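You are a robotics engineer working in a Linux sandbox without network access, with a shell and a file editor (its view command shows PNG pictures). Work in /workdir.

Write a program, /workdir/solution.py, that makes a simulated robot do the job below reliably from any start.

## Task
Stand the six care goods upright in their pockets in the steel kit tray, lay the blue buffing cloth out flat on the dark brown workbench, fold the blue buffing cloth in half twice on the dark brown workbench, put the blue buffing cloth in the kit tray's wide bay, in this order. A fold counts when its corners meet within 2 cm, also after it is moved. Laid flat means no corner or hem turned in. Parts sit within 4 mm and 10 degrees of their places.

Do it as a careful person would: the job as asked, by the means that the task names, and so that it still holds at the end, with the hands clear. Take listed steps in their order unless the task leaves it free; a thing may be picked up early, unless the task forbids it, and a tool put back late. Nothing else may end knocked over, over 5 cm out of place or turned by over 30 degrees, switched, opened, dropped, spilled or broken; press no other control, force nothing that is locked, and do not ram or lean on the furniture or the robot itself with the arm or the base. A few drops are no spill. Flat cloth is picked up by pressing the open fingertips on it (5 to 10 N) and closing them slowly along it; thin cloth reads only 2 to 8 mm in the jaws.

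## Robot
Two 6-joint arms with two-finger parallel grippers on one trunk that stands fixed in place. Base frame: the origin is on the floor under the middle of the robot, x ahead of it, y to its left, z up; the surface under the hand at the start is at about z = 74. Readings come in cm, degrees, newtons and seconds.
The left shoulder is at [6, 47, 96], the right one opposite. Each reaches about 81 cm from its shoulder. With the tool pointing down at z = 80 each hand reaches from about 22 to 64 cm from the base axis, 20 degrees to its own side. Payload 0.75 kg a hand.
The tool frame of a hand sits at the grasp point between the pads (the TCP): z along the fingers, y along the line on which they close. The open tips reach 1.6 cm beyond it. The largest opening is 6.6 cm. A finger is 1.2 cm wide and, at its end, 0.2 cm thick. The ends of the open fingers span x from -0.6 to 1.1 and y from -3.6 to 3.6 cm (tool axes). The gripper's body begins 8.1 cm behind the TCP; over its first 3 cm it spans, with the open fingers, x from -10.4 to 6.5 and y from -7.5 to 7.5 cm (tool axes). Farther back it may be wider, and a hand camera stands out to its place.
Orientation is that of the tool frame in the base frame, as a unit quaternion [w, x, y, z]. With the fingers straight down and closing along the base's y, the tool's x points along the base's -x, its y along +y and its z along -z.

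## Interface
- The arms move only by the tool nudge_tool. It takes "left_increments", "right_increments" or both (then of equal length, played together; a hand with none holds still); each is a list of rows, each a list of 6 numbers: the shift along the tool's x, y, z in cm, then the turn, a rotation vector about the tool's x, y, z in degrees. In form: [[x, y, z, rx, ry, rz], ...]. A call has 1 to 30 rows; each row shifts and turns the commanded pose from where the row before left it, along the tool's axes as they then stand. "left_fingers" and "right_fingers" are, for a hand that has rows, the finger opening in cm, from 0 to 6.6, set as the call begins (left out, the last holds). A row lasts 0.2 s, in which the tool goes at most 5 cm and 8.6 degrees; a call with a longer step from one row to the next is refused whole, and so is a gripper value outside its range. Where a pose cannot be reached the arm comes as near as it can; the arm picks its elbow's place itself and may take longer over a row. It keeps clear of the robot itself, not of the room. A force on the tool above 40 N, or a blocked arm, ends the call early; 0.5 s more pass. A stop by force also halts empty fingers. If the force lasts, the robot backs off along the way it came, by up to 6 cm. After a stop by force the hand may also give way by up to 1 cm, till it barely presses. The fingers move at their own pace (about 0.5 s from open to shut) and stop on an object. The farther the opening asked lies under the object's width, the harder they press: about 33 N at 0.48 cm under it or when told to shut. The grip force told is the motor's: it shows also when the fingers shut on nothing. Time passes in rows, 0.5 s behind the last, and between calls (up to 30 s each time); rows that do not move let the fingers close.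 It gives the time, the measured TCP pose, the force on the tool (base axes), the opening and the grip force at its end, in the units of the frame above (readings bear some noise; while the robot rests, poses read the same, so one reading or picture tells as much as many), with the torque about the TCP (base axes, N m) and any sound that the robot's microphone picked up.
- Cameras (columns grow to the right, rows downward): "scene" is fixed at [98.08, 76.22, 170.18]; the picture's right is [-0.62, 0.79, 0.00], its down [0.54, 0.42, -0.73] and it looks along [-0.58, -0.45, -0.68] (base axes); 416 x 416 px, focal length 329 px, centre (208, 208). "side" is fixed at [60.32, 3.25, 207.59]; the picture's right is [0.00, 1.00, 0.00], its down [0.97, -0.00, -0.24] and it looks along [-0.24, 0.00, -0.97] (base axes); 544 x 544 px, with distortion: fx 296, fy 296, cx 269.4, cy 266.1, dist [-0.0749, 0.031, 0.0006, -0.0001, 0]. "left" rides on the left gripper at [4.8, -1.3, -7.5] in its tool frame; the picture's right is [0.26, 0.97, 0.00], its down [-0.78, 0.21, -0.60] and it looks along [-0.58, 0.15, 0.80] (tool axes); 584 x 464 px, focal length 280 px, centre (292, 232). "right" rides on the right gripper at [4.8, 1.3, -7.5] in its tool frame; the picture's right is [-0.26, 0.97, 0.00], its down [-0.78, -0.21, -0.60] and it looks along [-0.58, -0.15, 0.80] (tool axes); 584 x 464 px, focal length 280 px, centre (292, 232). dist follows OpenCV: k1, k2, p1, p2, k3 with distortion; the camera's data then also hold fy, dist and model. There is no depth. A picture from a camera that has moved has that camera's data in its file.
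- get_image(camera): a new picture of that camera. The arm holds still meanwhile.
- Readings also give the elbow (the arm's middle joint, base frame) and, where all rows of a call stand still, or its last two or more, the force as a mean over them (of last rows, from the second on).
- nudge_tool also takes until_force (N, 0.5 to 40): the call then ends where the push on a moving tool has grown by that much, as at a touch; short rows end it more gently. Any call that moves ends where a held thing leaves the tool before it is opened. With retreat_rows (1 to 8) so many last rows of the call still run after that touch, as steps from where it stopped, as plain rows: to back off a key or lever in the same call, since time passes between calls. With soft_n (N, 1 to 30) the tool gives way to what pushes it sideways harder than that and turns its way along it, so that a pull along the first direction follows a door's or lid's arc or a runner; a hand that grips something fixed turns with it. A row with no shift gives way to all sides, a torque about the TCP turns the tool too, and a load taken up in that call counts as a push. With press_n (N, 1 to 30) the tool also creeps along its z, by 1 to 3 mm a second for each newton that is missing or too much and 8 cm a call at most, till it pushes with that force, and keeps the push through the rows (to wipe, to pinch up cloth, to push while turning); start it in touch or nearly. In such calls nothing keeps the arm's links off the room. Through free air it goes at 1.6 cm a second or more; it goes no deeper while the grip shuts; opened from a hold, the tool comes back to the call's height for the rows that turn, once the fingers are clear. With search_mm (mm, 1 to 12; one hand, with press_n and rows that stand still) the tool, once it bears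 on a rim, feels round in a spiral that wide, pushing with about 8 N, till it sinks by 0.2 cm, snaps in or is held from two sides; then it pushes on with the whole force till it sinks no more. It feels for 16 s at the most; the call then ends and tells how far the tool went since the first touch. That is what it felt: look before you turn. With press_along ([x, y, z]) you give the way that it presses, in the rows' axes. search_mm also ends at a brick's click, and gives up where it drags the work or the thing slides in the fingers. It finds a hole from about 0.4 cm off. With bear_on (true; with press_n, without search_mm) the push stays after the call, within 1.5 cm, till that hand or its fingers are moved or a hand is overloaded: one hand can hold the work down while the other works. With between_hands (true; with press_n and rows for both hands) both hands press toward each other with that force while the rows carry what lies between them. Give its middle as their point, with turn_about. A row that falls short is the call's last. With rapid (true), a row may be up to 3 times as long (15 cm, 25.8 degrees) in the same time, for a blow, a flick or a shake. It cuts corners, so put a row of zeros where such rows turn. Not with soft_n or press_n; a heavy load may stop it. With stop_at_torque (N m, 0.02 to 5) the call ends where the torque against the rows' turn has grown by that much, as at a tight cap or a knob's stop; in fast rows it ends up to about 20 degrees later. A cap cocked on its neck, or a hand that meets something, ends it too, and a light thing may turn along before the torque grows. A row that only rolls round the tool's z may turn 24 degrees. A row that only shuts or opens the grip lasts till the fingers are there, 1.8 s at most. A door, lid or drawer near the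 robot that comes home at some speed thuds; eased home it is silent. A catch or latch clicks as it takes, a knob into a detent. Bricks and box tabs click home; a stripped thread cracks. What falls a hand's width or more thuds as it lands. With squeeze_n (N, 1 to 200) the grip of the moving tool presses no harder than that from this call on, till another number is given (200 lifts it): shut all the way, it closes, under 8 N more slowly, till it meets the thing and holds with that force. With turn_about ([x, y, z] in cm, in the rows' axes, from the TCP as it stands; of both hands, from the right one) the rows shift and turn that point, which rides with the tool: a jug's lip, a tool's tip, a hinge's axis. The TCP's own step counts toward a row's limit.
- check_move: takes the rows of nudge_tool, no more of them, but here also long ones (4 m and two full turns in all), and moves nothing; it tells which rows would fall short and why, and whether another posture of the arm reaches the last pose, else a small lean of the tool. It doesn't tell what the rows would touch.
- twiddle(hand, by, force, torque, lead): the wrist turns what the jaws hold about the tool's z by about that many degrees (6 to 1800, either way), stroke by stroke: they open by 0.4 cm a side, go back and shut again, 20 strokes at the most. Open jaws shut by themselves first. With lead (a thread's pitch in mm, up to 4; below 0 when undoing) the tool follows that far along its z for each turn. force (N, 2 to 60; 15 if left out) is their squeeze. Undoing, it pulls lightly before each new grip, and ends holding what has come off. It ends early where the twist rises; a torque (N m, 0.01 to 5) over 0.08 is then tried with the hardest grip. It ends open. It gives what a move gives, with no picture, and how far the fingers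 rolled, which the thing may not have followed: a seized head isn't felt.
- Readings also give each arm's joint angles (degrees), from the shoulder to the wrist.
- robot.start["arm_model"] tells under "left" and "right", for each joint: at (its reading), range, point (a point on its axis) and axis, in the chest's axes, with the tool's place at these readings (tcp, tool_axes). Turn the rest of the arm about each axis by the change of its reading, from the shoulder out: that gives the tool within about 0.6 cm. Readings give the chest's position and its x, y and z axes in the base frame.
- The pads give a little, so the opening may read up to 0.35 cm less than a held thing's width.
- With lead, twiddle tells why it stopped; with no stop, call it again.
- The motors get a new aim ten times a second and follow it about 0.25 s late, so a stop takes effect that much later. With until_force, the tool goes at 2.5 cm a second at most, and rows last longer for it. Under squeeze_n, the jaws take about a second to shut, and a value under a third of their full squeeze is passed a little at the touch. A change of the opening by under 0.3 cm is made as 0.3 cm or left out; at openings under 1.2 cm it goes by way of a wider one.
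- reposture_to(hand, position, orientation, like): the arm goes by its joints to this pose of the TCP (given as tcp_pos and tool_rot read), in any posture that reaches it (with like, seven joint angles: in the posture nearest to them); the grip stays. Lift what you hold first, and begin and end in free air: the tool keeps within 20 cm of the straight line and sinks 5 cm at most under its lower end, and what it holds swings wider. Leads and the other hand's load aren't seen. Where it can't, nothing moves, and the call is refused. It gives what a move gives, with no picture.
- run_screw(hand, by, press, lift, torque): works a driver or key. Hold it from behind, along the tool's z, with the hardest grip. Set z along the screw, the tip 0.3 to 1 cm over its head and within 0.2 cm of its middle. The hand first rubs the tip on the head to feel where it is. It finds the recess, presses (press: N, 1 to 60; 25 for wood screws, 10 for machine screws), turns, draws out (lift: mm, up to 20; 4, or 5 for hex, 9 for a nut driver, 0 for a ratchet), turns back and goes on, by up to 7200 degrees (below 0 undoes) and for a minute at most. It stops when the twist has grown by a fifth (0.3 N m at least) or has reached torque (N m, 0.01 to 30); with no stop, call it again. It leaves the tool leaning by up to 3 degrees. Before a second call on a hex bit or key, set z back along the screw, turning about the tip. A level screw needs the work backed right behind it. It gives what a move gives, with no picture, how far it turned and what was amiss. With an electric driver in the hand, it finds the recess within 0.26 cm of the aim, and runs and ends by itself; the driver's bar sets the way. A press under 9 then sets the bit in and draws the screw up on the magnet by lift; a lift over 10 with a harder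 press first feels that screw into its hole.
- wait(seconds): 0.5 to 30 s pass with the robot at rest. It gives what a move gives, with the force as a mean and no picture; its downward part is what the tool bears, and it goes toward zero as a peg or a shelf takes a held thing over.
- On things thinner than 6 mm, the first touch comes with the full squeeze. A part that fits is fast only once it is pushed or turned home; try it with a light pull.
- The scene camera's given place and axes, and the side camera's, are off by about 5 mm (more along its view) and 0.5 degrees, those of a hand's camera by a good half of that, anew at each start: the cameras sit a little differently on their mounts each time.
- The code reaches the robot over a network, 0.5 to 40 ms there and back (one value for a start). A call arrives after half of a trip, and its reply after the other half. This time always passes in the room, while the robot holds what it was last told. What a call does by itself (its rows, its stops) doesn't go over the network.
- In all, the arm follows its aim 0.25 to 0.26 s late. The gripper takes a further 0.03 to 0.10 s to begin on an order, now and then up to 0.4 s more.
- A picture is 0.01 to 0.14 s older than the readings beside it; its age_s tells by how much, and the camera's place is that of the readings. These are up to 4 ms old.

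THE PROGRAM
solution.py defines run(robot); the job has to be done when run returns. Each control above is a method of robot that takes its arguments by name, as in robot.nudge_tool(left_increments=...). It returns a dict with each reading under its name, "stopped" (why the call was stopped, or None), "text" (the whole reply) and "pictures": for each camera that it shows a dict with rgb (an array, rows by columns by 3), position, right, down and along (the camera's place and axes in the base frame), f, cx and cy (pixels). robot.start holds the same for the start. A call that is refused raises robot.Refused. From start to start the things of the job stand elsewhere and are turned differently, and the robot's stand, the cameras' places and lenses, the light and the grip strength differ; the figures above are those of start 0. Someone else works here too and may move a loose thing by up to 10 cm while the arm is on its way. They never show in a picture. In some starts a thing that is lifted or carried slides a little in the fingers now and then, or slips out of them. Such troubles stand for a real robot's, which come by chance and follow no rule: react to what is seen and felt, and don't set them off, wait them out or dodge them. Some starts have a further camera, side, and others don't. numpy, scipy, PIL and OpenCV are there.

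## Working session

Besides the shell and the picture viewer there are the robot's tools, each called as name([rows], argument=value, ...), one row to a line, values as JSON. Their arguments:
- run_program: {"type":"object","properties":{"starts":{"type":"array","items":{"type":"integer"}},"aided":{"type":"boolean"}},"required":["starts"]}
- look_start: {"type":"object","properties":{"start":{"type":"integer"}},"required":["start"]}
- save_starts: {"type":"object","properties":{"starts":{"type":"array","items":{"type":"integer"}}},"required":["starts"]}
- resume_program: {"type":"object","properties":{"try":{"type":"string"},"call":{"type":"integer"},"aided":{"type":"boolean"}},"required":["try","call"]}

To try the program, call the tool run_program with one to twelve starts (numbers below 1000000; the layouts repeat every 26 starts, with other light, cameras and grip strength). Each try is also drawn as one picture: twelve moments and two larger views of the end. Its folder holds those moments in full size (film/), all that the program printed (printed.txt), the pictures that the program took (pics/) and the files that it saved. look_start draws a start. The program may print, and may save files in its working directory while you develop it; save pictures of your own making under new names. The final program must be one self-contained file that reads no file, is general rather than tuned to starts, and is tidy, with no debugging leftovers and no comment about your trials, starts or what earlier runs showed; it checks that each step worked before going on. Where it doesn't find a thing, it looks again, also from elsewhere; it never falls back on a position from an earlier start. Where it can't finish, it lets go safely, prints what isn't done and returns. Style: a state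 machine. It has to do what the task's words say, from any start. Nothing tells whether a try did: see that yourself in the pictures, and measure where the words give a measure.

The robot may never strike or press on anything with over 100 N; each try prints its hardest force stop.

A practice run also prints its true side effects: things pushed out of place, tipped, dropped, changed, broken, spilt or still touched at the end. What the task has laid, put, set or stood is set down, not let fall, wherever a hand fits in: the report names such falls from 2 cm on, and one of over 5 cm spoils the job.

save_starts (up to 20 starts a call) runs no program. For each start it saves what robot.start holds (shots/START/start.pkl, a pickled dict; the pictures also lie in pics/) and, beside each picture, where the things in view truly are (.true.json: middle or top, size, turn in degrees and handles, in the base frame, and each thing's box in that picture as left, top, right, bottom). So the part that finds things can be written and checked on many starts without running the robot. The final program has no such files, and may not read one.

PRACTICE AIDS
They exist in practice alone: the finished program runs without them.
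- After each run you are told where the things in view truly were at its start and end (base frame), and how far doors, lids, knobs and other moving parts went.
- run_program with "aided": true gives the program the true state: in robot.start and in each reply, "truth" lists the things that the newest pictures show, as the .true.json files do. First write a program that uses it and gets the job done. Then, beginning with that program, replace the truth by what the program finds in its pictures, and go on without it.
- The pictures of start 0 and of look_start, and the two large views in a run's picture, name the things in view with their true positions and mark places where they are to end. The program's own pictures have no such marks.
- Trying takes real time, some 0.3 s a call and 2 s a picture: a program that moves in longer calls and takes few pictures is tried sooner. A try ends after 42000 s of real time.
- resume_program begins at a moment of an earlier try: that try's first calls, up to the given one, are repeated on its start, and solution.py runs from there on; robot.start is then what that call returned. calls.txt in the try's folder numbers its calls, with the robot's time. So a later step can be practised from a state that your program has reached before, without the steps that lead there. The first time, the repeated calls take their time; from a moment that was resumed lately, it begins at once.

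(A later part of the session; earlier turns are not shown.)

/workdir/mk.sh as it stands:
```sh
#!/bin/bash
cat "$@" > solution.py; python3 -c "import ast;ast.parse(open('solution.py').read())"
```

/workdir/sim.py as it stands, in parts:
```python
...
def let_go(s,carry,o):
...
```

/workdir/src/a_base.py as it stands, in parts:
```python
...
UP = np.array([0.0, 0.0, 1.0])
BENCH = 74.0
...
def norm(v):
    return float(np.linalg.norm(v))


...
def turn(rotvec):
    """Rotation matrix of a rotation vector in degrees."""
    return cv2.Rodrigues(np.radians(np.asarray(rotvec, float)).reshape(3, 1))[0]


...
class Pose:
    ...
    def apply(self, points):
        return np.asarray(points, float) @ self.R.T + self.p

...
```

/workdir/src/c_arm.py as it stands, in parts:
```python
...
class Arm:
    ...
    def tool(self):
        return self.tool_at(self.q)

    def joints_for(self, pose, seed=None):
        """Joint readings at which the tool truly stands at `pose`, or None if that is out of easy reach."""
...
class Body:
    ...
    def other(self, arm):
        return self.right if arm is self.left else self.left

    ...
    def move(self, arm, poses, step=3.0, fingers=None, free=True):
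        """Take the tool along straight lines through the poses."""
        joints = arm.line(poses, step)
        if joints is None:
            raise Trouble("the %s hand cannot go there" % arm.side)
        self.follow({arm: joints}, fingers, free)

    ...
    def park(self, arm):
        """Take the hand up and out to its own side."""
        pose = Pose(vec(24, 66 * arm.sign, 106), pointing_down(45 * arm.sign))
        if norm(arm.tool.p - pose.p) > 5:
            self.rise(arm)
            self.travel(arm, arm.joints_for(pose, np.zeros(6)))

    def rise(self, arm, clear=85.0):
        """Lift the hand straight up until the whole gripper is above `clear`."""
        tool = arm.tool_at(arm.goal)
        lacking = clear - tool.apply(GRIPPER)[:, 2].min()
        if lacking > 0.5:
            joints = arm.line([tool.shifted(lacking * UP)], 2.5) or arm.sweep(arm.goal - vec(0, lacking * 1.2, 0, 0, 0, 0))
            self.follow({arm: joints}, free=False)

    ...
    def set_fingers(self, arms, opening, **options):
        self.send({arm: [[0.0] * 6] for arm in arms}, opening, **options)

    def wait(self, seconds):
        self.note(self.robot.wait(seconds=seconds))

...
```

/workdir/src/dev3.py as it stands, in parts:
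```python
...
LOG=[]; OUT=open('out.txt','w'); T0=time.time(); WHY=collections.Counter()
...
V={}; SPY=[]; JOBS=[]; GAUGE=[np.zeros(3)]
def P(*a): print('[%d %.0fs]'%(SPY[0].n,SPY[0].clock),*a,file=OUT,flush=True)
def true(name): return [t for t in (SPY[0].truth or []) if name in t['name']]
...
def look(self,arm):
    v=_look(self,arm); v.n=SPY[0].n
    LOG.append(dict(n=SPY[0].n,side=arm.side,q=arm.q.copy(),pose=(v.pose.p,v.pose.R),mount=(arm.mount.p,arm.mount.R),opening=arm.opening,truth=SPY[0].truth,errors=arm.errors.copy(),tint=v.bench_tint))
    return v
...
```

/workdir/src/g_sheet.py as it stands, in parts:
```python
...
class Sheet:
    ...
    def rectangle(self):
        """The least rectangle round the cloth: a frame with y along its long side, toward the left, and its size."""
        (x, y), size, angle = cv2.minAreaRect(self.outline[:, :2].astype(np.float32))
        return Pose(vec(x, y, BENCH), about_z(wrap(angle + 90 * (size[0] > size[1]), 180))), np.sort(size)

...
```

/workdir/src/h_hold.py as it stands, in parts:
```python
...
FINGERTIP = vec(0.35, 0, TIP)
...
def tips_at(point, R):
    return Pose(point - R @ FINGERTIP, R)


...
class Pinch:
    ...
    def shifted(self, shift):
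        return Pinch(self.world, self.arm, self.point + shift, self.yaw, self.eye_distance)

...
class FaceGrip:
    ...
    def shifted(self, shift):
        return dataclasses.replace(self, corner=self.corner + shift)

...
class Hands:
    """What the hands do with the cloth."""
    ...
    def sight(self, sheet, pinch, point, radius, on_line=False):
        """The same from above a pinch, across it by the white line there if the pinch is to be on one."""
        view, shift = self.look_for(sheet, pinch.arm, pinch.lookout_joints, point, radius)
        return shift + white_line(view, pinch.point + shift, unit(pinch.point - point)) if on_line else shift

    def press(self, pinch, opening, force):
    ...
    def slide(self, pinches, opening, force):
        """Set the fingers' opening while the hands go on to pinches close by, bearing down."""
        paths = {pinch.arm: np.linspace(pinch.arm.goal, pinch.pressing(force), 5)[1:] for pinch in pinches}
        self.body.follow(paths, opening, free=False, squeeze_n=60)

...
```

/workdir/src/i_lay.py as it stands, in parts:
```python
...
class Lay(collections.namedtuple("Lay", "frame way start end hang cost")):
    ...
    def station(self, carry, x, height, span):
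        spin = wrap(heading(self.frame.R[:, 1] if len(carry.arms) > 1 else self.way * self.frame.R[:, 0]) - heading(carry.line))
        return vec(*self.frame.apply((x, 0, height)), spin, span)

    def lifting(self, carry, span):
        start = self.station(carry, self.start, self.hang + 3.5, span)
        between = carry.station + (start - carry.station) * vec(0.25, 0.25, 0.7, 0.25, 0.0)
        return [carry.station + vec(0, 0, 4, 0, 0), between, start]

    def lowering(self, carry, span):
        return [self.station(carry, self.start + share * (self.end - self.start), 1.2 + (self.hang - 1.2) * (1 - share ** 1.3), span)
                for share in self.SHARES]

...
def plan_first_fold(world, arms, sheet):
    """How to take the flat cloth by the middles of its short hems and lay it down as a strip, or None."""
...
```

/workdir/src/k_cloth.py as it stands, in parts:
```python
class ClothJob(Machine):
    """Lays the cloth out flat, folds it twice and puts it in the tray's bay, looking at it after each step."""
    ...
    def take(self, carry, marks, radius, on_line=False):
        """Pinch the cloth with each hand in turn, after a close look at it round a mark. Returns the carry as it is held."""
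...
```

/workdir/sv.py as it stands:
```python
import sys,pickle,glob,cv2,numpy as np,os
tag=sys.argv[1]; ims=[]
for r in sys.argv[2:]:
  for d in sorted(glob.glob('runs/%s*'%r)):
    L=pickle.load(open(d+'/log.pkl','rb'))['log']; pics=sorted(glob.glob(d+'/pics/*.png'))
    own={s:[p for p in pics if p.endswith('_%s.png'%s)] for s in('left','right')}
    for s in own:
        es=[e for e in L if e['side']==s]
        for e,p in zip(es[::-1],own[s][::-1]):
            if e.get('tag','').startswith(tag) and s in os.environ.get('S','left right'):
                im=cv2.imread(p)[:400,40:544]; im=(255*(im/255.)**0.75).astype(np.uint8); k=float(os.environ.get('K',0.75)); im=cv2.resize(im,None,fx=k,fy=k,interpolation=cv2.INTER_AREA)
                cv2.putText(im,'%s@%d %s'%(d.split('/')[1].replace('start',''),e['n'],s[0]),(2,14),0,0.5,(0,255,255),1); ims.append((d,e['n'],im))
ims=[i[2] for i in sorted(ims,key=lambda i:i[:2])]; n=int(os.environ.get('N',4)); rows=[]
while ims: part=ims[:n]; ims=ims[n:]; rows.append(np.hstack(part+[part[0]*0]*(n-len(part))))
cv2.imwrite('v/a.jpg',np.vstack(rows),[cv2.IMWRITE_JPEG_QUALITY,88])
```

View /workdir/v/a.jpg

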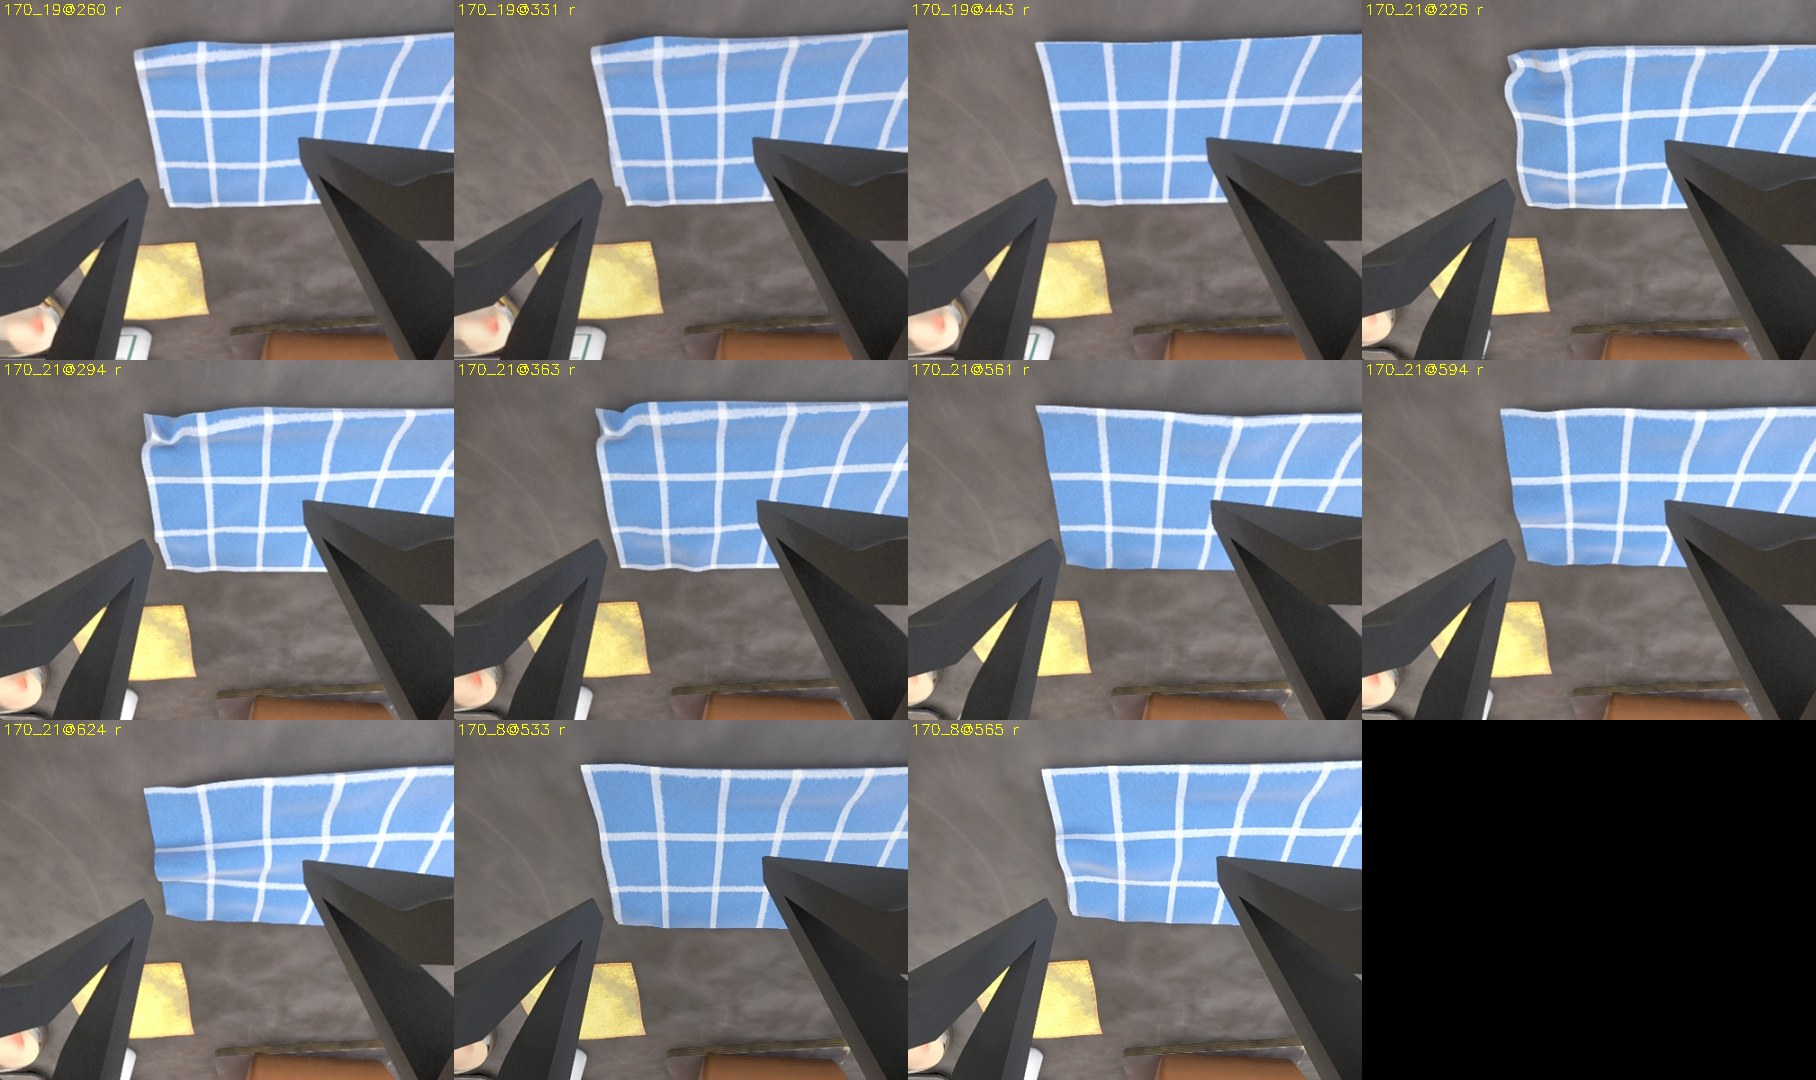

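```bash
cd /workdir && sed -n 1,94p src/c_arm.py; sed -n '/^class Calibration/,$p' src/d_tray.py
```

```text
# ---------------------------------------------------------------- arms

class Trouble(Exception):
    """A step did not go as planned; the job looks again and decides anew."""


class Slip(Trouble):
    """A call ended early: what was held left the hand, or the hand met something."""


def box_points(xs, ys, zs):
    return np.array([(x, y, z) for x in xs for y in ys for z in zs], float)


def finger_points(side, opening):
    """Corners of one finger in the tool frame."""
    sections = ((TIP, -0.25, 0.95, 0.0, 0.2), (-3.1, -1.85, 1.9, 0.3, 2.2), (-5.9, -2.8, 2.7, 0.3, 2.4))
    return np.vstack([box_points((x0, x1), (side * (opening / 2 + y0), side * (opening / 2 + y1)), (z,))
                      for z, x0, x1, y0, y1 in sections])


GRIPPER = np.vstack([finger_points(-1, OPEN), finger_points(1, OPEN),
                     box_points((-10.4, 6.5), (-7.5, 7.5), (-8.1, -11.1))])


def finger_edges(opening):
    """Points on the fingertips' outline as the hand's camera sees it: points, tangents, outward directions."""
    rows = []
    for side in (-1, 1):
        y = opening / 2 + 0.013
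        for start, along, length, outward in (
                (vec(0.855, side * y, TIP), vec(-1, 0, 0), 1.015, vec(0, -side, 0)),
                (vec(-0.16, side * y, TIP), vec(-0.341, side * 0.089, -1), 4.5, vec(0, -side, 0)),
                (vec(0.855, side * (y + 0.153), TIP), vec(0.202, side * 0.427, -1), 3.5, vec(1, 0, 0))):
            rows += [(start + along * length * share, unit(along), outward) for share in np.linspace(0.15, 0.85, 14)]
    return [np.array(column) for column in zip(*rows)]


class Arm:
    """One arm: where it is read, where it truly is, and what to command to bring it somewhere.

    `errors` are the calibrated faults of the chain from the base to the camera: six joint offsets,
    the last link's shift and turn, and the base's shift and tilt."""

    ERROR_SPREAD = vec(1.2, 0.8, 0.5, 3, 3, 3, 0.3, 0.3, 0.4, 0.35, 0.35, 0.35, 0.9, 0.9, 0.4, 0.7, 0.7)
    JOINT_MARGIN = vec(5, 0.7, 5, 5, 5, 5)
    JOINT_PLAY = vec(0.08, 0.08, 0.08, 0.2, 0.25, 0.3)

    def __init__(self, side, start):
        self.side = side
        self.sign = 1 if side == "left" else -1
        chest = Pose(start["chest position"], Rotation.from_matrix(np.array(start["chest axes"]).T).as_matrix())
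        self.model = Kinematics(start["arm_model"][side], chest)
        self.shoulder = self.model.shoulder
        self.note(start)
        self.given_mount = self.read.inverse() @ View(start["pictures"][side]).pose
        self.mount = self.given_mount
        self.errors = np.zeros(len(self.ERROR_SPREAD))
        self.command, self.aim, self.goal = self.read, self.q.copy(), self.q.copy()
        self.drift = np.zeros(6)
        self.give = np.column_stack([(0, 0.16, 0.19, 0.5, 0.5, 0), (0.24, 0.55, 0.45, 0.17, 0.15, 0.23)])
        self.give_doubt = [np.diag(vec(sag, 0.15) ** 2) for sag in (0.01, 0.04, 0.04, 0.3, 0.3, 0.01)]

    def note(self, reply):
        self.read = Pose(reply[self.side + "_tcp_pos"], from_quaternion(reply[self.side + "_tool_rot"]))
        joints = np.array(reply[self.side + "_joint angles"])[self.model.used]
        finer = self.model.inverse(self.read, joints)
        self.q = finer if finer is not None and np.abs(finer - joints).max() < 0.5 else joints
        self.force = np.array(reply[self.side + "_wrist_force"], float)
        self.opening = reply[self.side + "_opening"]
        self.grip = reply[self.side + "_gripper_force"]

    # true poses

    def base_fault(self, errors):
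        tilt = turn([errors[15], errors[16], 0.0])
        return Pose(errors[12:15] + self.shoulder - tilt @ self.shoulder, tilt)

    def camera_at(self, q, errors=None):
        """The camera's true pose at joint readings q, and its twist for a unit of each error."""
        errors = self.errors if errors is None else errors
        tool, points, axes = self.model.chain(q + errors[:6])
        camera = tool @ self.given_mount.moved(errors[6:12])
        spin = lambda axes, about: np.vstack([np.radians(np.cross(axes, camera.p - about)).T, axes.T])
        slide = lambda axes: np.vstack([axes.T, np.zeros((3, 3))])
        slope = np.hstack([spin(axes, points), slide(tool.R.T), spin(tool.R.T, camera.p),
                           slide(np.eye(3)), spin(np.eye(3)[:2], self.shoulder)])
        return self.base_fault(errors) @ camera, slope

    def last_link(self):
        return self.given_mount.moved(self.errors[6:12]) @ self.mount.inverse()

class Calibration:
    """Both arms' errors and the tray's place, fitted to all sightings. Place 0 is the bench's, which stays put."""

    def __init__(self, arms, tray):
        self.arms = arms
        self.sightings = []
        self.places = [np.zeros(3)]
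        self.doubt = None
        self.relocate(tray)

    @property
    def tray(self):
        return level_frame(*self.places[-1])

    def relocate(self, tray):
        """The tray stands somewhere new; earlier sightings keep their own place."""
        self.places.append(vec(*tray.p[:2], heading(tray.R[:, 0])))
        self.solve()

    def equation(self, arm, q, place):
        """Predicted camera pose, slope of a sighting's miss in all unknowns, and the scatter from joint play."""
        camera, own = arm.camera_at(q)
        size = len(arm.errors)
        slope = np.zeros((6, 2 * size + 3 * len(self.places)))
        first = size * self.arms.index(arm)
        slope[:, first:first + size] = -own
        first = 2 * size + 3 * place
        slope[:2, first:first + 2] = np.eye(2)
        slope[:, first + 2] = np.append(np.radians(np.cross(UP, camera.p - np.append(self.places[place][:2], 0))), UP)
        play = own[:, :6] * Arm.JOINT_PLAY
        return camera, slope, play @ play.T + 0.03 ** 2 * np.eye(6)

    def solve(self):
        """Refit everything; returns the worst sighting's squared miss."""
        sureness = spread(*Arm.ERROR_SPREAD, *Arm.ERROR_SPREAD, *[1e-3] * 3, *[5.0] * (3 * len(self.places) - 3))
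        worst = 0.0
        for _ in range(4):
            information, worst = sureness.copy(), 0.0
            pull = sureness @ np.concatenate([arm.errors for arm in self.arms] + [np.zeros(3 * len(self.places))])
            for arm, q, place, seen, scatter in self.sightings:
                camera, slope, play = self.equation(arm, q, place)
                miss = camera.twist_to(level_frame(*self.places[place]) @ seen)
                weight = np.linalg.inv(scatter + play)
                information += slope.T @ weight @ slope
                pull += slope.T @ weight @ miss
                worst = max(worst, miss @ weight @ miss)
            self.doubt = np.linalg.inv(information)
            step = -self.doubt @ pull
            for unknown in [arm.errors for arm in self.arms] + self.places:
                unknown += step[:len(unknown)]
                step = step[len(unknown):]
        return worst

    def add(self, arm, view, information, of_tray=True):
        """Take in a view that was fitted to the tray or the bench; drops it and returns False if it contradicts the rest."""
        place = len(self.places) - 1 if of_tray else 0
        self.sightings.append((arm, view.q, place, level_frame(*self.places[place]).inverse() @ view.pose,
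                               np.linalg.inv(information + 1e-3 * np.eye(6))))
        if self.solve() < 40:
            return True
        self.sightings.pop()
        self.solve()
        return False

    def gain(self, arm, q, information):
        """How much a sighting from joint readings q would tell."""
        _, slope, play = self.equation(arm, q, len(self.places) - 1)
        scatter = play + np.linalg.inv(information + 1e-3 * np.eye(6))
        return np.linalg.slogdet(scatter + slope @ self.doubt @ slope.T)[1] - np.linalg.slogdet(scatter)[1]

    def viewpoints(self, arm, blank, count=90):
        """Safe joint readings from which the hand's camera sees the tray, each with what it would tell."""
        random = np.random.default_rng(len(self.sightings))
        tray, view, found = self.tray, copy.copy(blank), []
        middle = tray.apply([STRIP / 2, 0, FOAM])
        for _ in range(4000):
            place = vec(random.uniform(25, 60), random.uniform(-25, 75), random.uniform(95, 114))
            along = unit(middle - place)
            right = unit(np.cross(random.normal(size=3), along))
            R = np.column_stack([right, np.cross(along, right), along]) @ turn(random.uniform((-20, 0, 0), (20, 25, 0)))
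            tool = Pose(place - R @ arm.mount.p, R)
            if not 22 < norm(middle - place) < 80 or R[2, 2] > -0.25 or tool.apply(GRIPPER)[:, 2].min() < 90:
                continue
            q = arm.joints_for(tool, arm.model.at * vec(1, 1, 1, 0, 1, 0))
            if q is None or abs(q[3]) > 70 or abs(q[5]) > 130 or q[4] < 20 or tool.p[0] < 24:
                continue
            view.pose = arm.camera_at(q)[0]
            information = edge_information(view, tray)
            if information is not None:
                found.append((q, information))
                if len(found) == count:
                    break
        return found
```

```bash
cd /workdir && python3 - <<'E'
import re,glob
for d in sorted(glob.glob('runs/170_*'))+sorted(glob.glob('runs/125_*')):
    o={'left':[],'right':[]}
    for l in open(d+'/out.txt'):
        m=re.search(r'pressed (\w+) lean (\S+) \[(.*)\] F (\S+)',l)
        if m: o[m[1]].append((float(m[3].split()[2]),float(m[4]),float(m[2])))
    for s in o: print(d[5:],s[0],' '.join('%.1f/%d'%(z,f) for z,f,l in o[s]))
E
```

```text
170_start15 l 0.2/14 0.1/9 0.3/12 0.2/16 0.3/20 0.4/24 0.2/18 0.2/14 0.2/10 0.1/14 0.1/16 0.2/12
170_start15 r 0.4/12 0.3/13 0.2/16 0.2/17 0.2/14 0.3/17 0.5/13 0.5/16 0.3/17 0.5/13 0.3/13 0.5/10 0.4/11
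170_start19 l 0.4/11 0.3/15 0.2/12 0.1/4 0.1/6 0.1/5 0.2/4 0.0/7 0.2/8 0.1/5 0.1/7 0.2/5 0.3/4 0.1/11
170_start19 r 0.1/8 0.1/9 0.0/9 -0.0/9 -0.1/12 -0.1/8 -0.1/12 -0.1/14 -0.1/13 -0.0/10 -0.1/9 -0.1/10 0.2/13 -0.0/9
170_start21 l 0.3/15 0.2/18 0.3/10 0.1/12 0.2/12 0.4/9 0.1/10 0.5/10 0.1/12 0.3/10 0.3/13 0.3/7 0.1/20 0.3/14
170_start21 r 0.5/10 0.7/16 0.3/13 0.6/22 0.8/22 0.5/11 0.8/20 0.4/12 0.5/13 0.8/21 0.7/14 0.7/15 0.3/12 0.6/24 0.8/26 0.8/36 0.8/32
170_start8 l 0.4/15 0.3/18 0.3/15 0.3/9 0.3/11 0.3/12 0.3/8 0.3/9 0.3/9 0.2/18 0.3/17 0.2/19 0.2/29 0.2/24
170_start8 r 0.2/6 0.3/4 0.4/7 0.2/12 0.5/12 0.5/14 0.3/16 0.4/14 0.4/16 0.4/13 0.2/13 0.3/17 0.5/26 0.5/28
125_start12 l 0.2/10 0.3/16 0.1/11 0.1/11 0.1/12 0.1/12 0.1/11
125_start12 r 0.2/10 0.1/11 0.1/18 0.1/7 0.1/13 0.1/11
125_start20 l 0.1/10 -0.0/8 0.0/7 0.0/11 -0.0/8 -0.1/8
125_start20 r 0.0/7 -0.2/7 -0.2/4 -0.1/6 -0.1/8 -0.0/10 -0.2/9 -0.2/6 -0.2/5 -0.1/7
125_start3 l 0.2/13 0.1/10 0.2/7 0.1/11 0.2/9 0.2/9 0.2/8
125_start3 r 0.4/11 0.5/13 0.5/11 0.3/12 0.4/7 0.5/14
125_start9 l 0.1/8 0.0/6 0.1/7 0.0/9 0.0/8
125_start9 r 0.3/14 0.2/18 0.2/10 0.1/11 0.1/14 0.2/8 0.1/11 0.1/11 0.1/8 0.1/10 0.2/11
```

```bash
cd /workdir && sed -n 232,243p runs/170_start19/calls.txt | tr '\n' ';'; cat > exp/p1.py <<'E'
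def corners():
    for cam in JOBS[0].body.fixed_cameras:
        SPY[0].get_image(camera=cam)
        if true('blue'): return np.array(true('blue')[0]['own_corners'])
def lab(s):
    middles,carry,lay=plan_first_fold(s.world,s.arms,s.sheet); body,hands=s.body,s.hands
    for k,trials in ((1,eval(V.get('r','[]'))),(0,eval(V.get('l','[]')))):
        if not trials: continue
        base,mark=carry.pinches[k],middles[k]; arm=base.arm; body.park(body.other(arm))
        base=base.shifted(hands.sight(s.sheet,base,mark,17.0,True)); across=s.sheet.rectangle()[0].R[:,0]
        c0=corners(); ids=np.argsort(np.linalg.norm(c0-base.point,axis=1))[:2]; ids=ids[np.argsort(c0[ids]@across)]
        for line,opening,roll,force,moving in trials:
            p=base.shifted(line*across); R=turn(roll*np.cross(across,UP))@p.tool.R
            p.tool=tips_at(p.tool.apply(FINGERTIP)+abs(np.radians(roll))*opening/2*UP,R); p.joints=arm.joints_for(p.tool,p.joints)
            hands.press(p,opening,force); z=(arm.tool.p-p.tool.p)[2]; tilt=np.degrees(np.arcsin(arm.tool.R[2,1]*np.sign(arm.tool.R[:,1]@across)))
            c0=corners(); t=SPY[0].clock
            with contextlib.suppress(Slip):
                if moving: q=p.shifted(0.1*across); hands.slide([q],0.0,force)
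                else: body.set_fingers([arm],0.0,squeeze_n=V.get('sq',60))
            t=SPY[0].clock-t; o=arm.opening
            with contextlib.suppress(Slip): body.move(arm,[p.tool.shifted(2*UP)],1.0,0.0,free=False)
            c1=corners(); d=(c1-c0)[ids]@across
            P('TRIAL',arm.side[0],(line,opening,roll,force,moving),'z %.2f tilt %.1f t %.1f open %.2f %.2f near %.1f far %.1f apex %.2f'%(z,tilt,t,o,arm.opening,d[0],-d[1],-(d[0]+d[1])/2))
            body.look(arm); LOG[-1]['tag']='pinch'
            body.move(arm,[p.tool.shifted(0.4*UP)],1.0,free=False); hands.slide([p],None,4); hands.slide([p.shifted(0.05*across)],opening+0.6,4)
            body.move(arm,[p.tool.shifted(3*UP)],1.5,free=False)
        body.rise(arm)
ClothJob.fold_once=lab
E
cat > variants.txt <<'E'
r="[(0,4,0,7,1),(4.85,4,0,7,0),(-4.85,4,2,7,0),(0,4,-2,7,0),(4.85,3,0,7,0),(-4.85,3,2,7,0),(0,3,-2,7,0),(4.85,6,0,7,0),(-4.85,4,0,13,0)]",l="[(0,4,0,7,1),(4.85,4,2,7,0),(-4.85,4,-2,7,0)]"
E
./mk.sh src/[a-k]_*.py src/dev3.py exp/p1.py
```

```text
232 435.3 s nudge_tool;233 436.0 s nudge_tool;234 437.4 s nudge_tool;235 443.5 s nudge_tool;236 444.6 s nudge_tool;237 449.1 s nudge_tool;238 449.1 s get_image;239 451.2 s nudge_tool;240 452.5 s nudge_tool;241 454.0 s nudge_tool;242 455.1 s nudge_tool;243 459.3 s nudge_tool;
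```

resume_program(try="170_start19", call=229, aided=true)

```text
start 19: the program ran to its end; ended at 621 s after 156 calls; force stops 0; side effects: none; picture: runs/171_start19/film.png
truly, at the start (base frame, cm): steel kit tray middle [40.2, 51.8, 75.4], turned -93.0 degrees; polish bottle middle [73.3, 45.3, 78.4], turned -44.0 degrees; wax jar middle [72.1, 26.5, 76.0], turned -77.0 degrees; buffing bar middle [66.7, 35.7, 77.1], turned 160.0 degrees; buffing bar middle [64.7, 47.3, 77.1], turned -65.0 degrees; scouring block middle [51.5, 22.5, 76.3], turned 120.0 degrees; hand brush middle [60.3, 36.0, 76.5], turned 122.0 degrees; blue buffing cloth middle [42.1, 9.2, 76.1], its own corners [[46.5, 6.1, 74.1], [54.8, 12.2, 74.1], [49.7, 6.5, 76.9], [30.6, 6.1, 74.2]], 19% lying open; dark brown workbench top [60.0, -10.5, 74.0], turned -90.0 degrees; kit tray's wide bay top [40.0, 48.3, 74.4], turned -93.0 degrees
truly, at the end (base frame, cm): steel kit tray middle [40.2, 51.8, 75.4], turned -93.0 degrees; polish bottle middle [73.3, 45.3, 78.4], turned -44.0 degrees; wax jar middle [72.1, 26.5, 76.0], turned -77.0 degrees; buffing bar middle [66.7, 35.7, 77.1], turned 160.0 degrees; buffing bar middle [64.7, 47.3, 77.1], turned -65.0 degrees; scouring block middle [51.5, 22.5, 76.3], turned 120.0 degrees; hand brush middle [60.3, 36.0, 76.5], turned 122.0 degrees; blue buffing cloth middle [42.3, -2.8, 74.4], its own corners [[52.6, -23.5, 74.1], [28.2, -21.4, 74.6], [30.9, 18.1, 74.1], [55.4, 14.8, 75.5]], 87% lying open; dark brown workbench top [60.0, -10.5, 74.0], turned -90.0 degrees; kit tray's wide bay top [40.0, 48.3, 74.4], turned -93.0 degrees
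```

```bash
cd /workdir; grep -E "TRIAL|STOPPED|Trace|Error|real|pressed" runs/171_start19/out.txt | cut -c1-170; K=0.8 python3 sv.py pinch 171_
```

```text
[235 444s]   pressed right lean 0.0 [-0.2 -0.1 -0.1] F 9.7
[239 446s] TRIAL r (0, 4, 0, 7, 1) z -0.08 tilt -0.1 t 1.4 open 0.28 0.28 near 1.8 far 2.0 apex 0.10
[247 455s]   pressed right lean 0.0 [-0.1  0.1 -0.1] F 11.6
[251 462s] TRIAL r (4.85, 4, 0, 7, 0) z -0.11 tilt -0.0 t 5.5 open 0.31 0.28 near 2.5 far 2.9 apex 0.20
[261 472s]   pressed right lean 0.0 [-0.1 -0.2 -0.1] F 10.6
[265 480s] TRIAL r (-4.85, 4, 2, 7, 0) z -0.10 tilt 1.8 t 5.5 open 0.28 0.19 near 2.4 far -0.2 apex -1.30
[273 488s]   pressed right lean 0.0 [ 0.1 -0.1 -0. ] F 6.7
[277 495s] TRIAL r (0, 4, -2, 7, 0) z -0.02 tilt -1.8 t 5.6 open 0.28 0.28 near 1.6 far 1.1 apex -0.25
[285 503s]   pressed right lean 0.0 [ 0.   0.1 -0. ] F 6.2
[289 509s] TRIAL r (4.85, 3, 0, 7, 0) z -0.05 tilt 0.1 t 5.5 open 0.31 0.25 near 0.1 far -0.4 apex -0.25
[296 518s]   pressed right lean 0.0 [-0.2 -0.  -0.1] F 8.6
[300 520s] TRIAL r (-4.85, 3, 2, 7, 0) z -0.11 tilt 1.8 t 1.5 open 0.00 0.00 near 1.0 far -0.0 apex -0.50
[308 529s]   pressed right lean 0.0 [-0.1  0.1 -0.1] F 5.2
[312 535s] TRIAL r (0, 3, -2, 7, 0) z -0.09 tilt -1.8 t 5.5 open 0.28 0.25 near 1.6 far 0.2 apex -0.70
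[320 543s]   pressed right lean 0.0 [-0.   0.  -0.1] F 6.4
[324 547s] TRIAL r (4.85, 6, 0, 7, 0) z -0.12 tilt 0.2 t 2.4 open 0.28 0.28 near 0.1 far 2.6 apex 1.25
[331 555s]   pressed right lean 0.0 [-0.2 -0.1 -0.1] F 16.3
[335 562s] TRIAL r (-4.85, 4, 0, 13, 0) z -0.12 tilt -0.1 t 5.5 open 0.22 0.22 near 2.0 far -0.1 apex -1.05
[348 581s]   pressed left lean 0.0 [-0.2  0.2  0.1] F 5.6
[352 583s] TRIAL l (0, 4, 0, 7, 1) z 0.08 tilt -0.4 t 1.3 open 0.28 0.28 near 1.9 far 1.8 apex -0.05
[362 593s]   pressed left lean 0.0 [0.1 0.4 0. ] F 10.6
[366 600s] TRIAL l (4.85, 4, 2, 7, 0) z 0.03 tilt 1.8 t 5.5 open 0.28 0.28 near 1.8 far 1.3 apex -0.25
[374 608s]   pressed left lean 0.0 [-0.1  0.1  0.1] F 9.1
[378 610s] TRIAL l (-4.85, 4, -2, 7, 0) z 0.05 tilt -2.1 t 0.9 open 0.00 0.00 near -2.3 far -0.2 apex 1.05
[385 621s] real 1416.1492590904236
```

View /workdir/v/a.jpg

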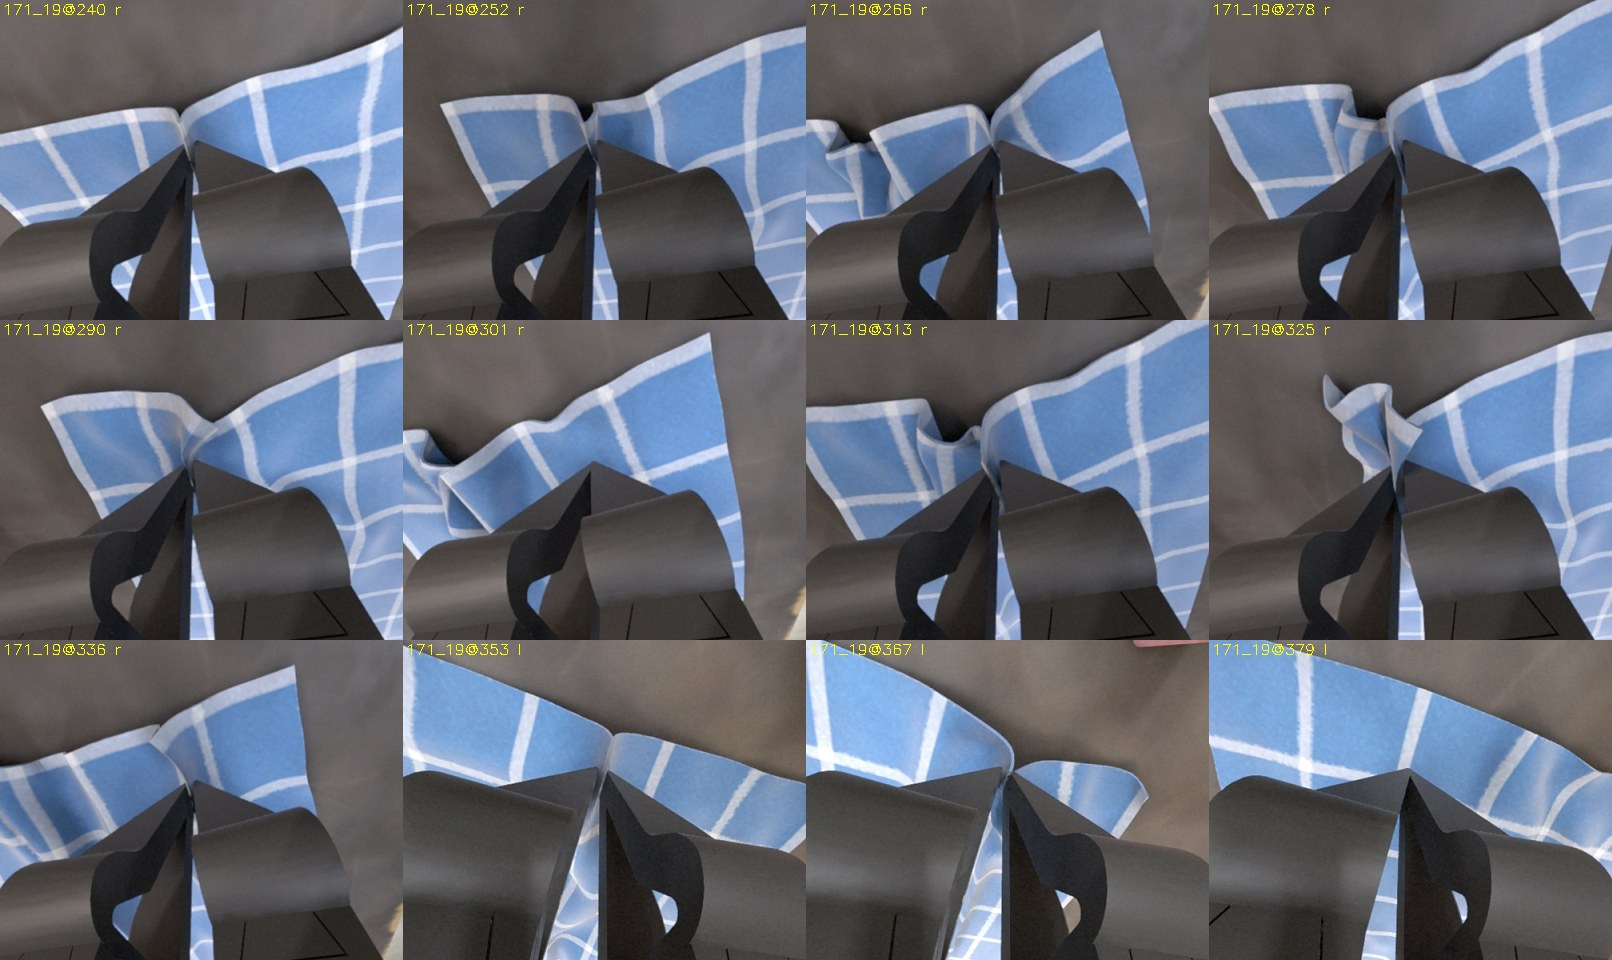

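```bash
cd /workdir
grep -E "offset|line" runs/171_start19/out.txt | head -4; cat > exp/p2.py <<'E'
def corners(tag):
    for cam in JOBS[0].body.fixed_cameras:
        SPY[0].get_image(camera=cam)
        if true('blue'): break
    P('C',tag,(np.array(true('blue')[0]['own_corners'])-BENCH*UP).round(1).tolist(),[(a.tool.apply(FINGERTIP)-BENCH*UP).round(1).tolist()+[a.opening] for a in JOBS[0].body.arms])
_pinch=Hands.pinch
def pinch(s,p,i):
    corners('before'); r=_pinch(s,p,i); corners('pinched'); s.body.look(p.arm); LOG[-1]['tag']='pinch'; return r
Hands.pinch=pinch
def lab(s):
    middles,carry,lay=plan_first_fold(s.world,s.arms,s.sheet); body,hands=s.body,s.hands
    carry=s.take(carry,middles,17.0,True); span=carry.station[4]
    hands.carry(carry,lay.lifting(carry,span)); body.wait(1.0); corners('hang')
    low=lay.lowering(carry,span)
    hands.carry(carry,low[:4],2.0); corners('0.75'); hands.carry(carry,low[4:],2.0); corners('down')
    for a in s.arms: body.look(a); LOG[-1]['tag']='pinch'
    body.set_fingers(carry.arms,3.0); corners('open')
    for a in s.arms: body.look(a); LOG[-1]['tag']='pinch'
    hands.let_go(carry,3.0); corners('free')
    for a in s.arms: body.look(a); LOG[-1]['tag']='pinch'
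ClothJob.fold_once=lab
E
echo "x=0" > variants.txt; ./mk.sh src/[a-k]_*.py src/dev3.py exp/p2.py
```

```text
[232 440s]   offset [-0.09 -0.  ] misfit 1.7 cloth 354
[232 440s]   line 0.62 at 0.23
[344 577s]   offset [ 0.28 -2.  ] misfit 8.2 cloth 288
[344 577s]   line 0.61 at 0.32
```

resume_program(try="170_start19", call=229, aided=true)

```text
start 19: the program ran to its end; ended at 486 s after 39 calls; force stops 0; side effects: none; picture: runs/172_start19/film.png
truly, at the start (base frame, cm): steel kit tray middle [40.2, 51.8, 75.4], turned -93.0 degrees; polish bottle middle [73.3, 45.3, 78.4], turned -44.0 degrees; wax jar middle [72.1, 26.5, 76.0], turned -77.0 degrees; buffing bar middle [66.7, 35.7, 77.1], turned 160.0 degrees; buffing bar middle [64.7, 47.3, 77.1], turned -65.0 degrees; scouring block middle [51.5, 22.5, 76.3], turned 120.0 degrees; hand brush middle [60.3, 36.0, 76.5], turned 122.0 degrees; blue buffing cloth middle [42.1, 9.2, 76.1], its own corners [[46.5, 6.1, 74.1], [54.8, 12.2, 74.1], [49.7, 6.5, 76.9], [30.6, 6.1, 74.2]], 19% lying open; dark brown workbench top [60.0, -10.5, 74.0], turned -90.0 degrees; kit tray's wide bay top [40.0, 48.3, 74.4], turned -93.0 degrees
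truly, at the end (base frame, cm): steel kit tray middle [40.2, 51.8, 75.4], turned -93.0 degrees; polish bottle middle [73.3, 45.3, 78.4], turned -44.0 degrees; wax jar middle [72.1, 26.5, 76.0], turned -77.0 degrees; buffing bar middle [66.7, 35.7, 77.1], turned 160.0 degrees; buffing bar middle [64.7, 47.3, 77.1], turned -65.0 degrees; scouring block middle [51.5, 22.5, 76.3], turned 120.0 degrees; hand brush middle [60.3, 36.0, 76.5], turned 122.0 degrees; blue buffing cloth middle [36.3, -24.6, 74.3], its own corners [[45.1, -43.6, 74.1], [41.0, -42.8, 74.1], [41.6, -4.6, 74.1], [41.1, -5.2, 75.7]], 51% lying open; dark brown workbench top [60.0, -10.5, 74.0], turned -90.0 degrees; kit tray's wide bay top [40.0, 48.3, 74.4], turned -93.0 degrees
```

```bash
cd /workdir; grep -E "\] C |STOPPED|Trace|Error|real|pressed|line|offset" runs/172_start19/out.txt | cut -c1-200; K=0.8 python3 sv.py pinch 172_
```

```text
[231 433s]   offset [-0.04 -0.01] misfit 1.6 cloth 347
[231 433s]   line 0.65 at 0.09
[232 433s] C before [[56.5, -22.0, 0.1], [27.3, -21.0, 0.4], [28.0, 18.2, 0.1], [55.9, 16.6, 1.5]] [[42.2, 19.1, 15.7, 6.57], [23.5, -65.6, 30.2, 6.6]]
[235 437s]   pressed left lean 0.0 [-0.1  0.3  0. ] F 6.4
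[238 444s] C pinched [[56.7, -21.3, 0.1], [27.3, -21.0, 0.5], [29.5, 18.7, 0.1], [54.3, 17.2, 1.5]] [[43.0, 16.7, 2.1, 0.28], [23.4, -65.5, 30.2, 6.6]]
[241 449s]   offset [-0.06  0.19] misfit 5.3 cloth 338
[241 449s]   line 0.62 at 0.21
[242 449s] C before [[56.7, -21.3, 0.1], [27.3, -20.9, 0.5], [29.7, 18.7, 0.1], [54.2, 17.2, 1.6]] [[43.1, 16.6, 2.3, 0.28], [42.8, -19.8, 14.6, 6.6]]
[244 452s]   pressed right lean 0.0 [-0.1  0.  -0.1] F 8.9
[247 459s] C pinched [[54.4, -22.4, 0.1], [31.1, -21.8, 0.4], [29.9, 17.8, 0.1], [54.5, 16.2, 1.5]] [[43.3, 16.5, 2.5, 0.28], [42.7, -18.4, 1.9, 0.28]]
[251 465s] C hang [[54.1, -42.1, 4.8], [51.3, -42.0, 6.9], [50.9, -4.5, 4.6], [54.7, -4.6, 6.9]] [[51.5, -4.5, 18.1, 0.28], [54.9, -39.2, 17.8, 0.28]]
[253 469s] C 0.75 [[49.4, -42.9, 0.1], [43.2, -42.4, 0.1], [44.6, -4.2, 0.1], [44.5, -5.1, 1.8]] [[35.2, -6.0, 5.9, 0.28], [38.5, -40.9, 5.1, 0.28]]
[255 470s] C down [[45.1, -43.7, 0.1], [41.0, -42.8, 0.1], [41.6, -4.6, 0.1], [41.0, -5.2, 1.8]] [[29.6, -6.4, 1.3, 0.28], [33.0, -41.4, 1.0, 0.28]]
[259 471s] C open [[45.1, -43.6, 0.1], [41.0, -42.8, 0.1], [41.6, -4.6, 0.1], [41.1, -5.2, 1.7]] [[29.6, -6.5, 1.2, 2.98], [32.9, -41.4, 0.9, 2.98]]
[264 475s] C free [[45.1, -43.6, 0.1], [41.0, -42.8, 0.1], [41.6, -4.6, 0.1], [41.1, -5.2, 1.7]] [[27.6, -1.8, 11.1, 2.98], [28.1, -42.4, 11.0, 2.98]]
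[268 486s] real 192.90543866157532
```

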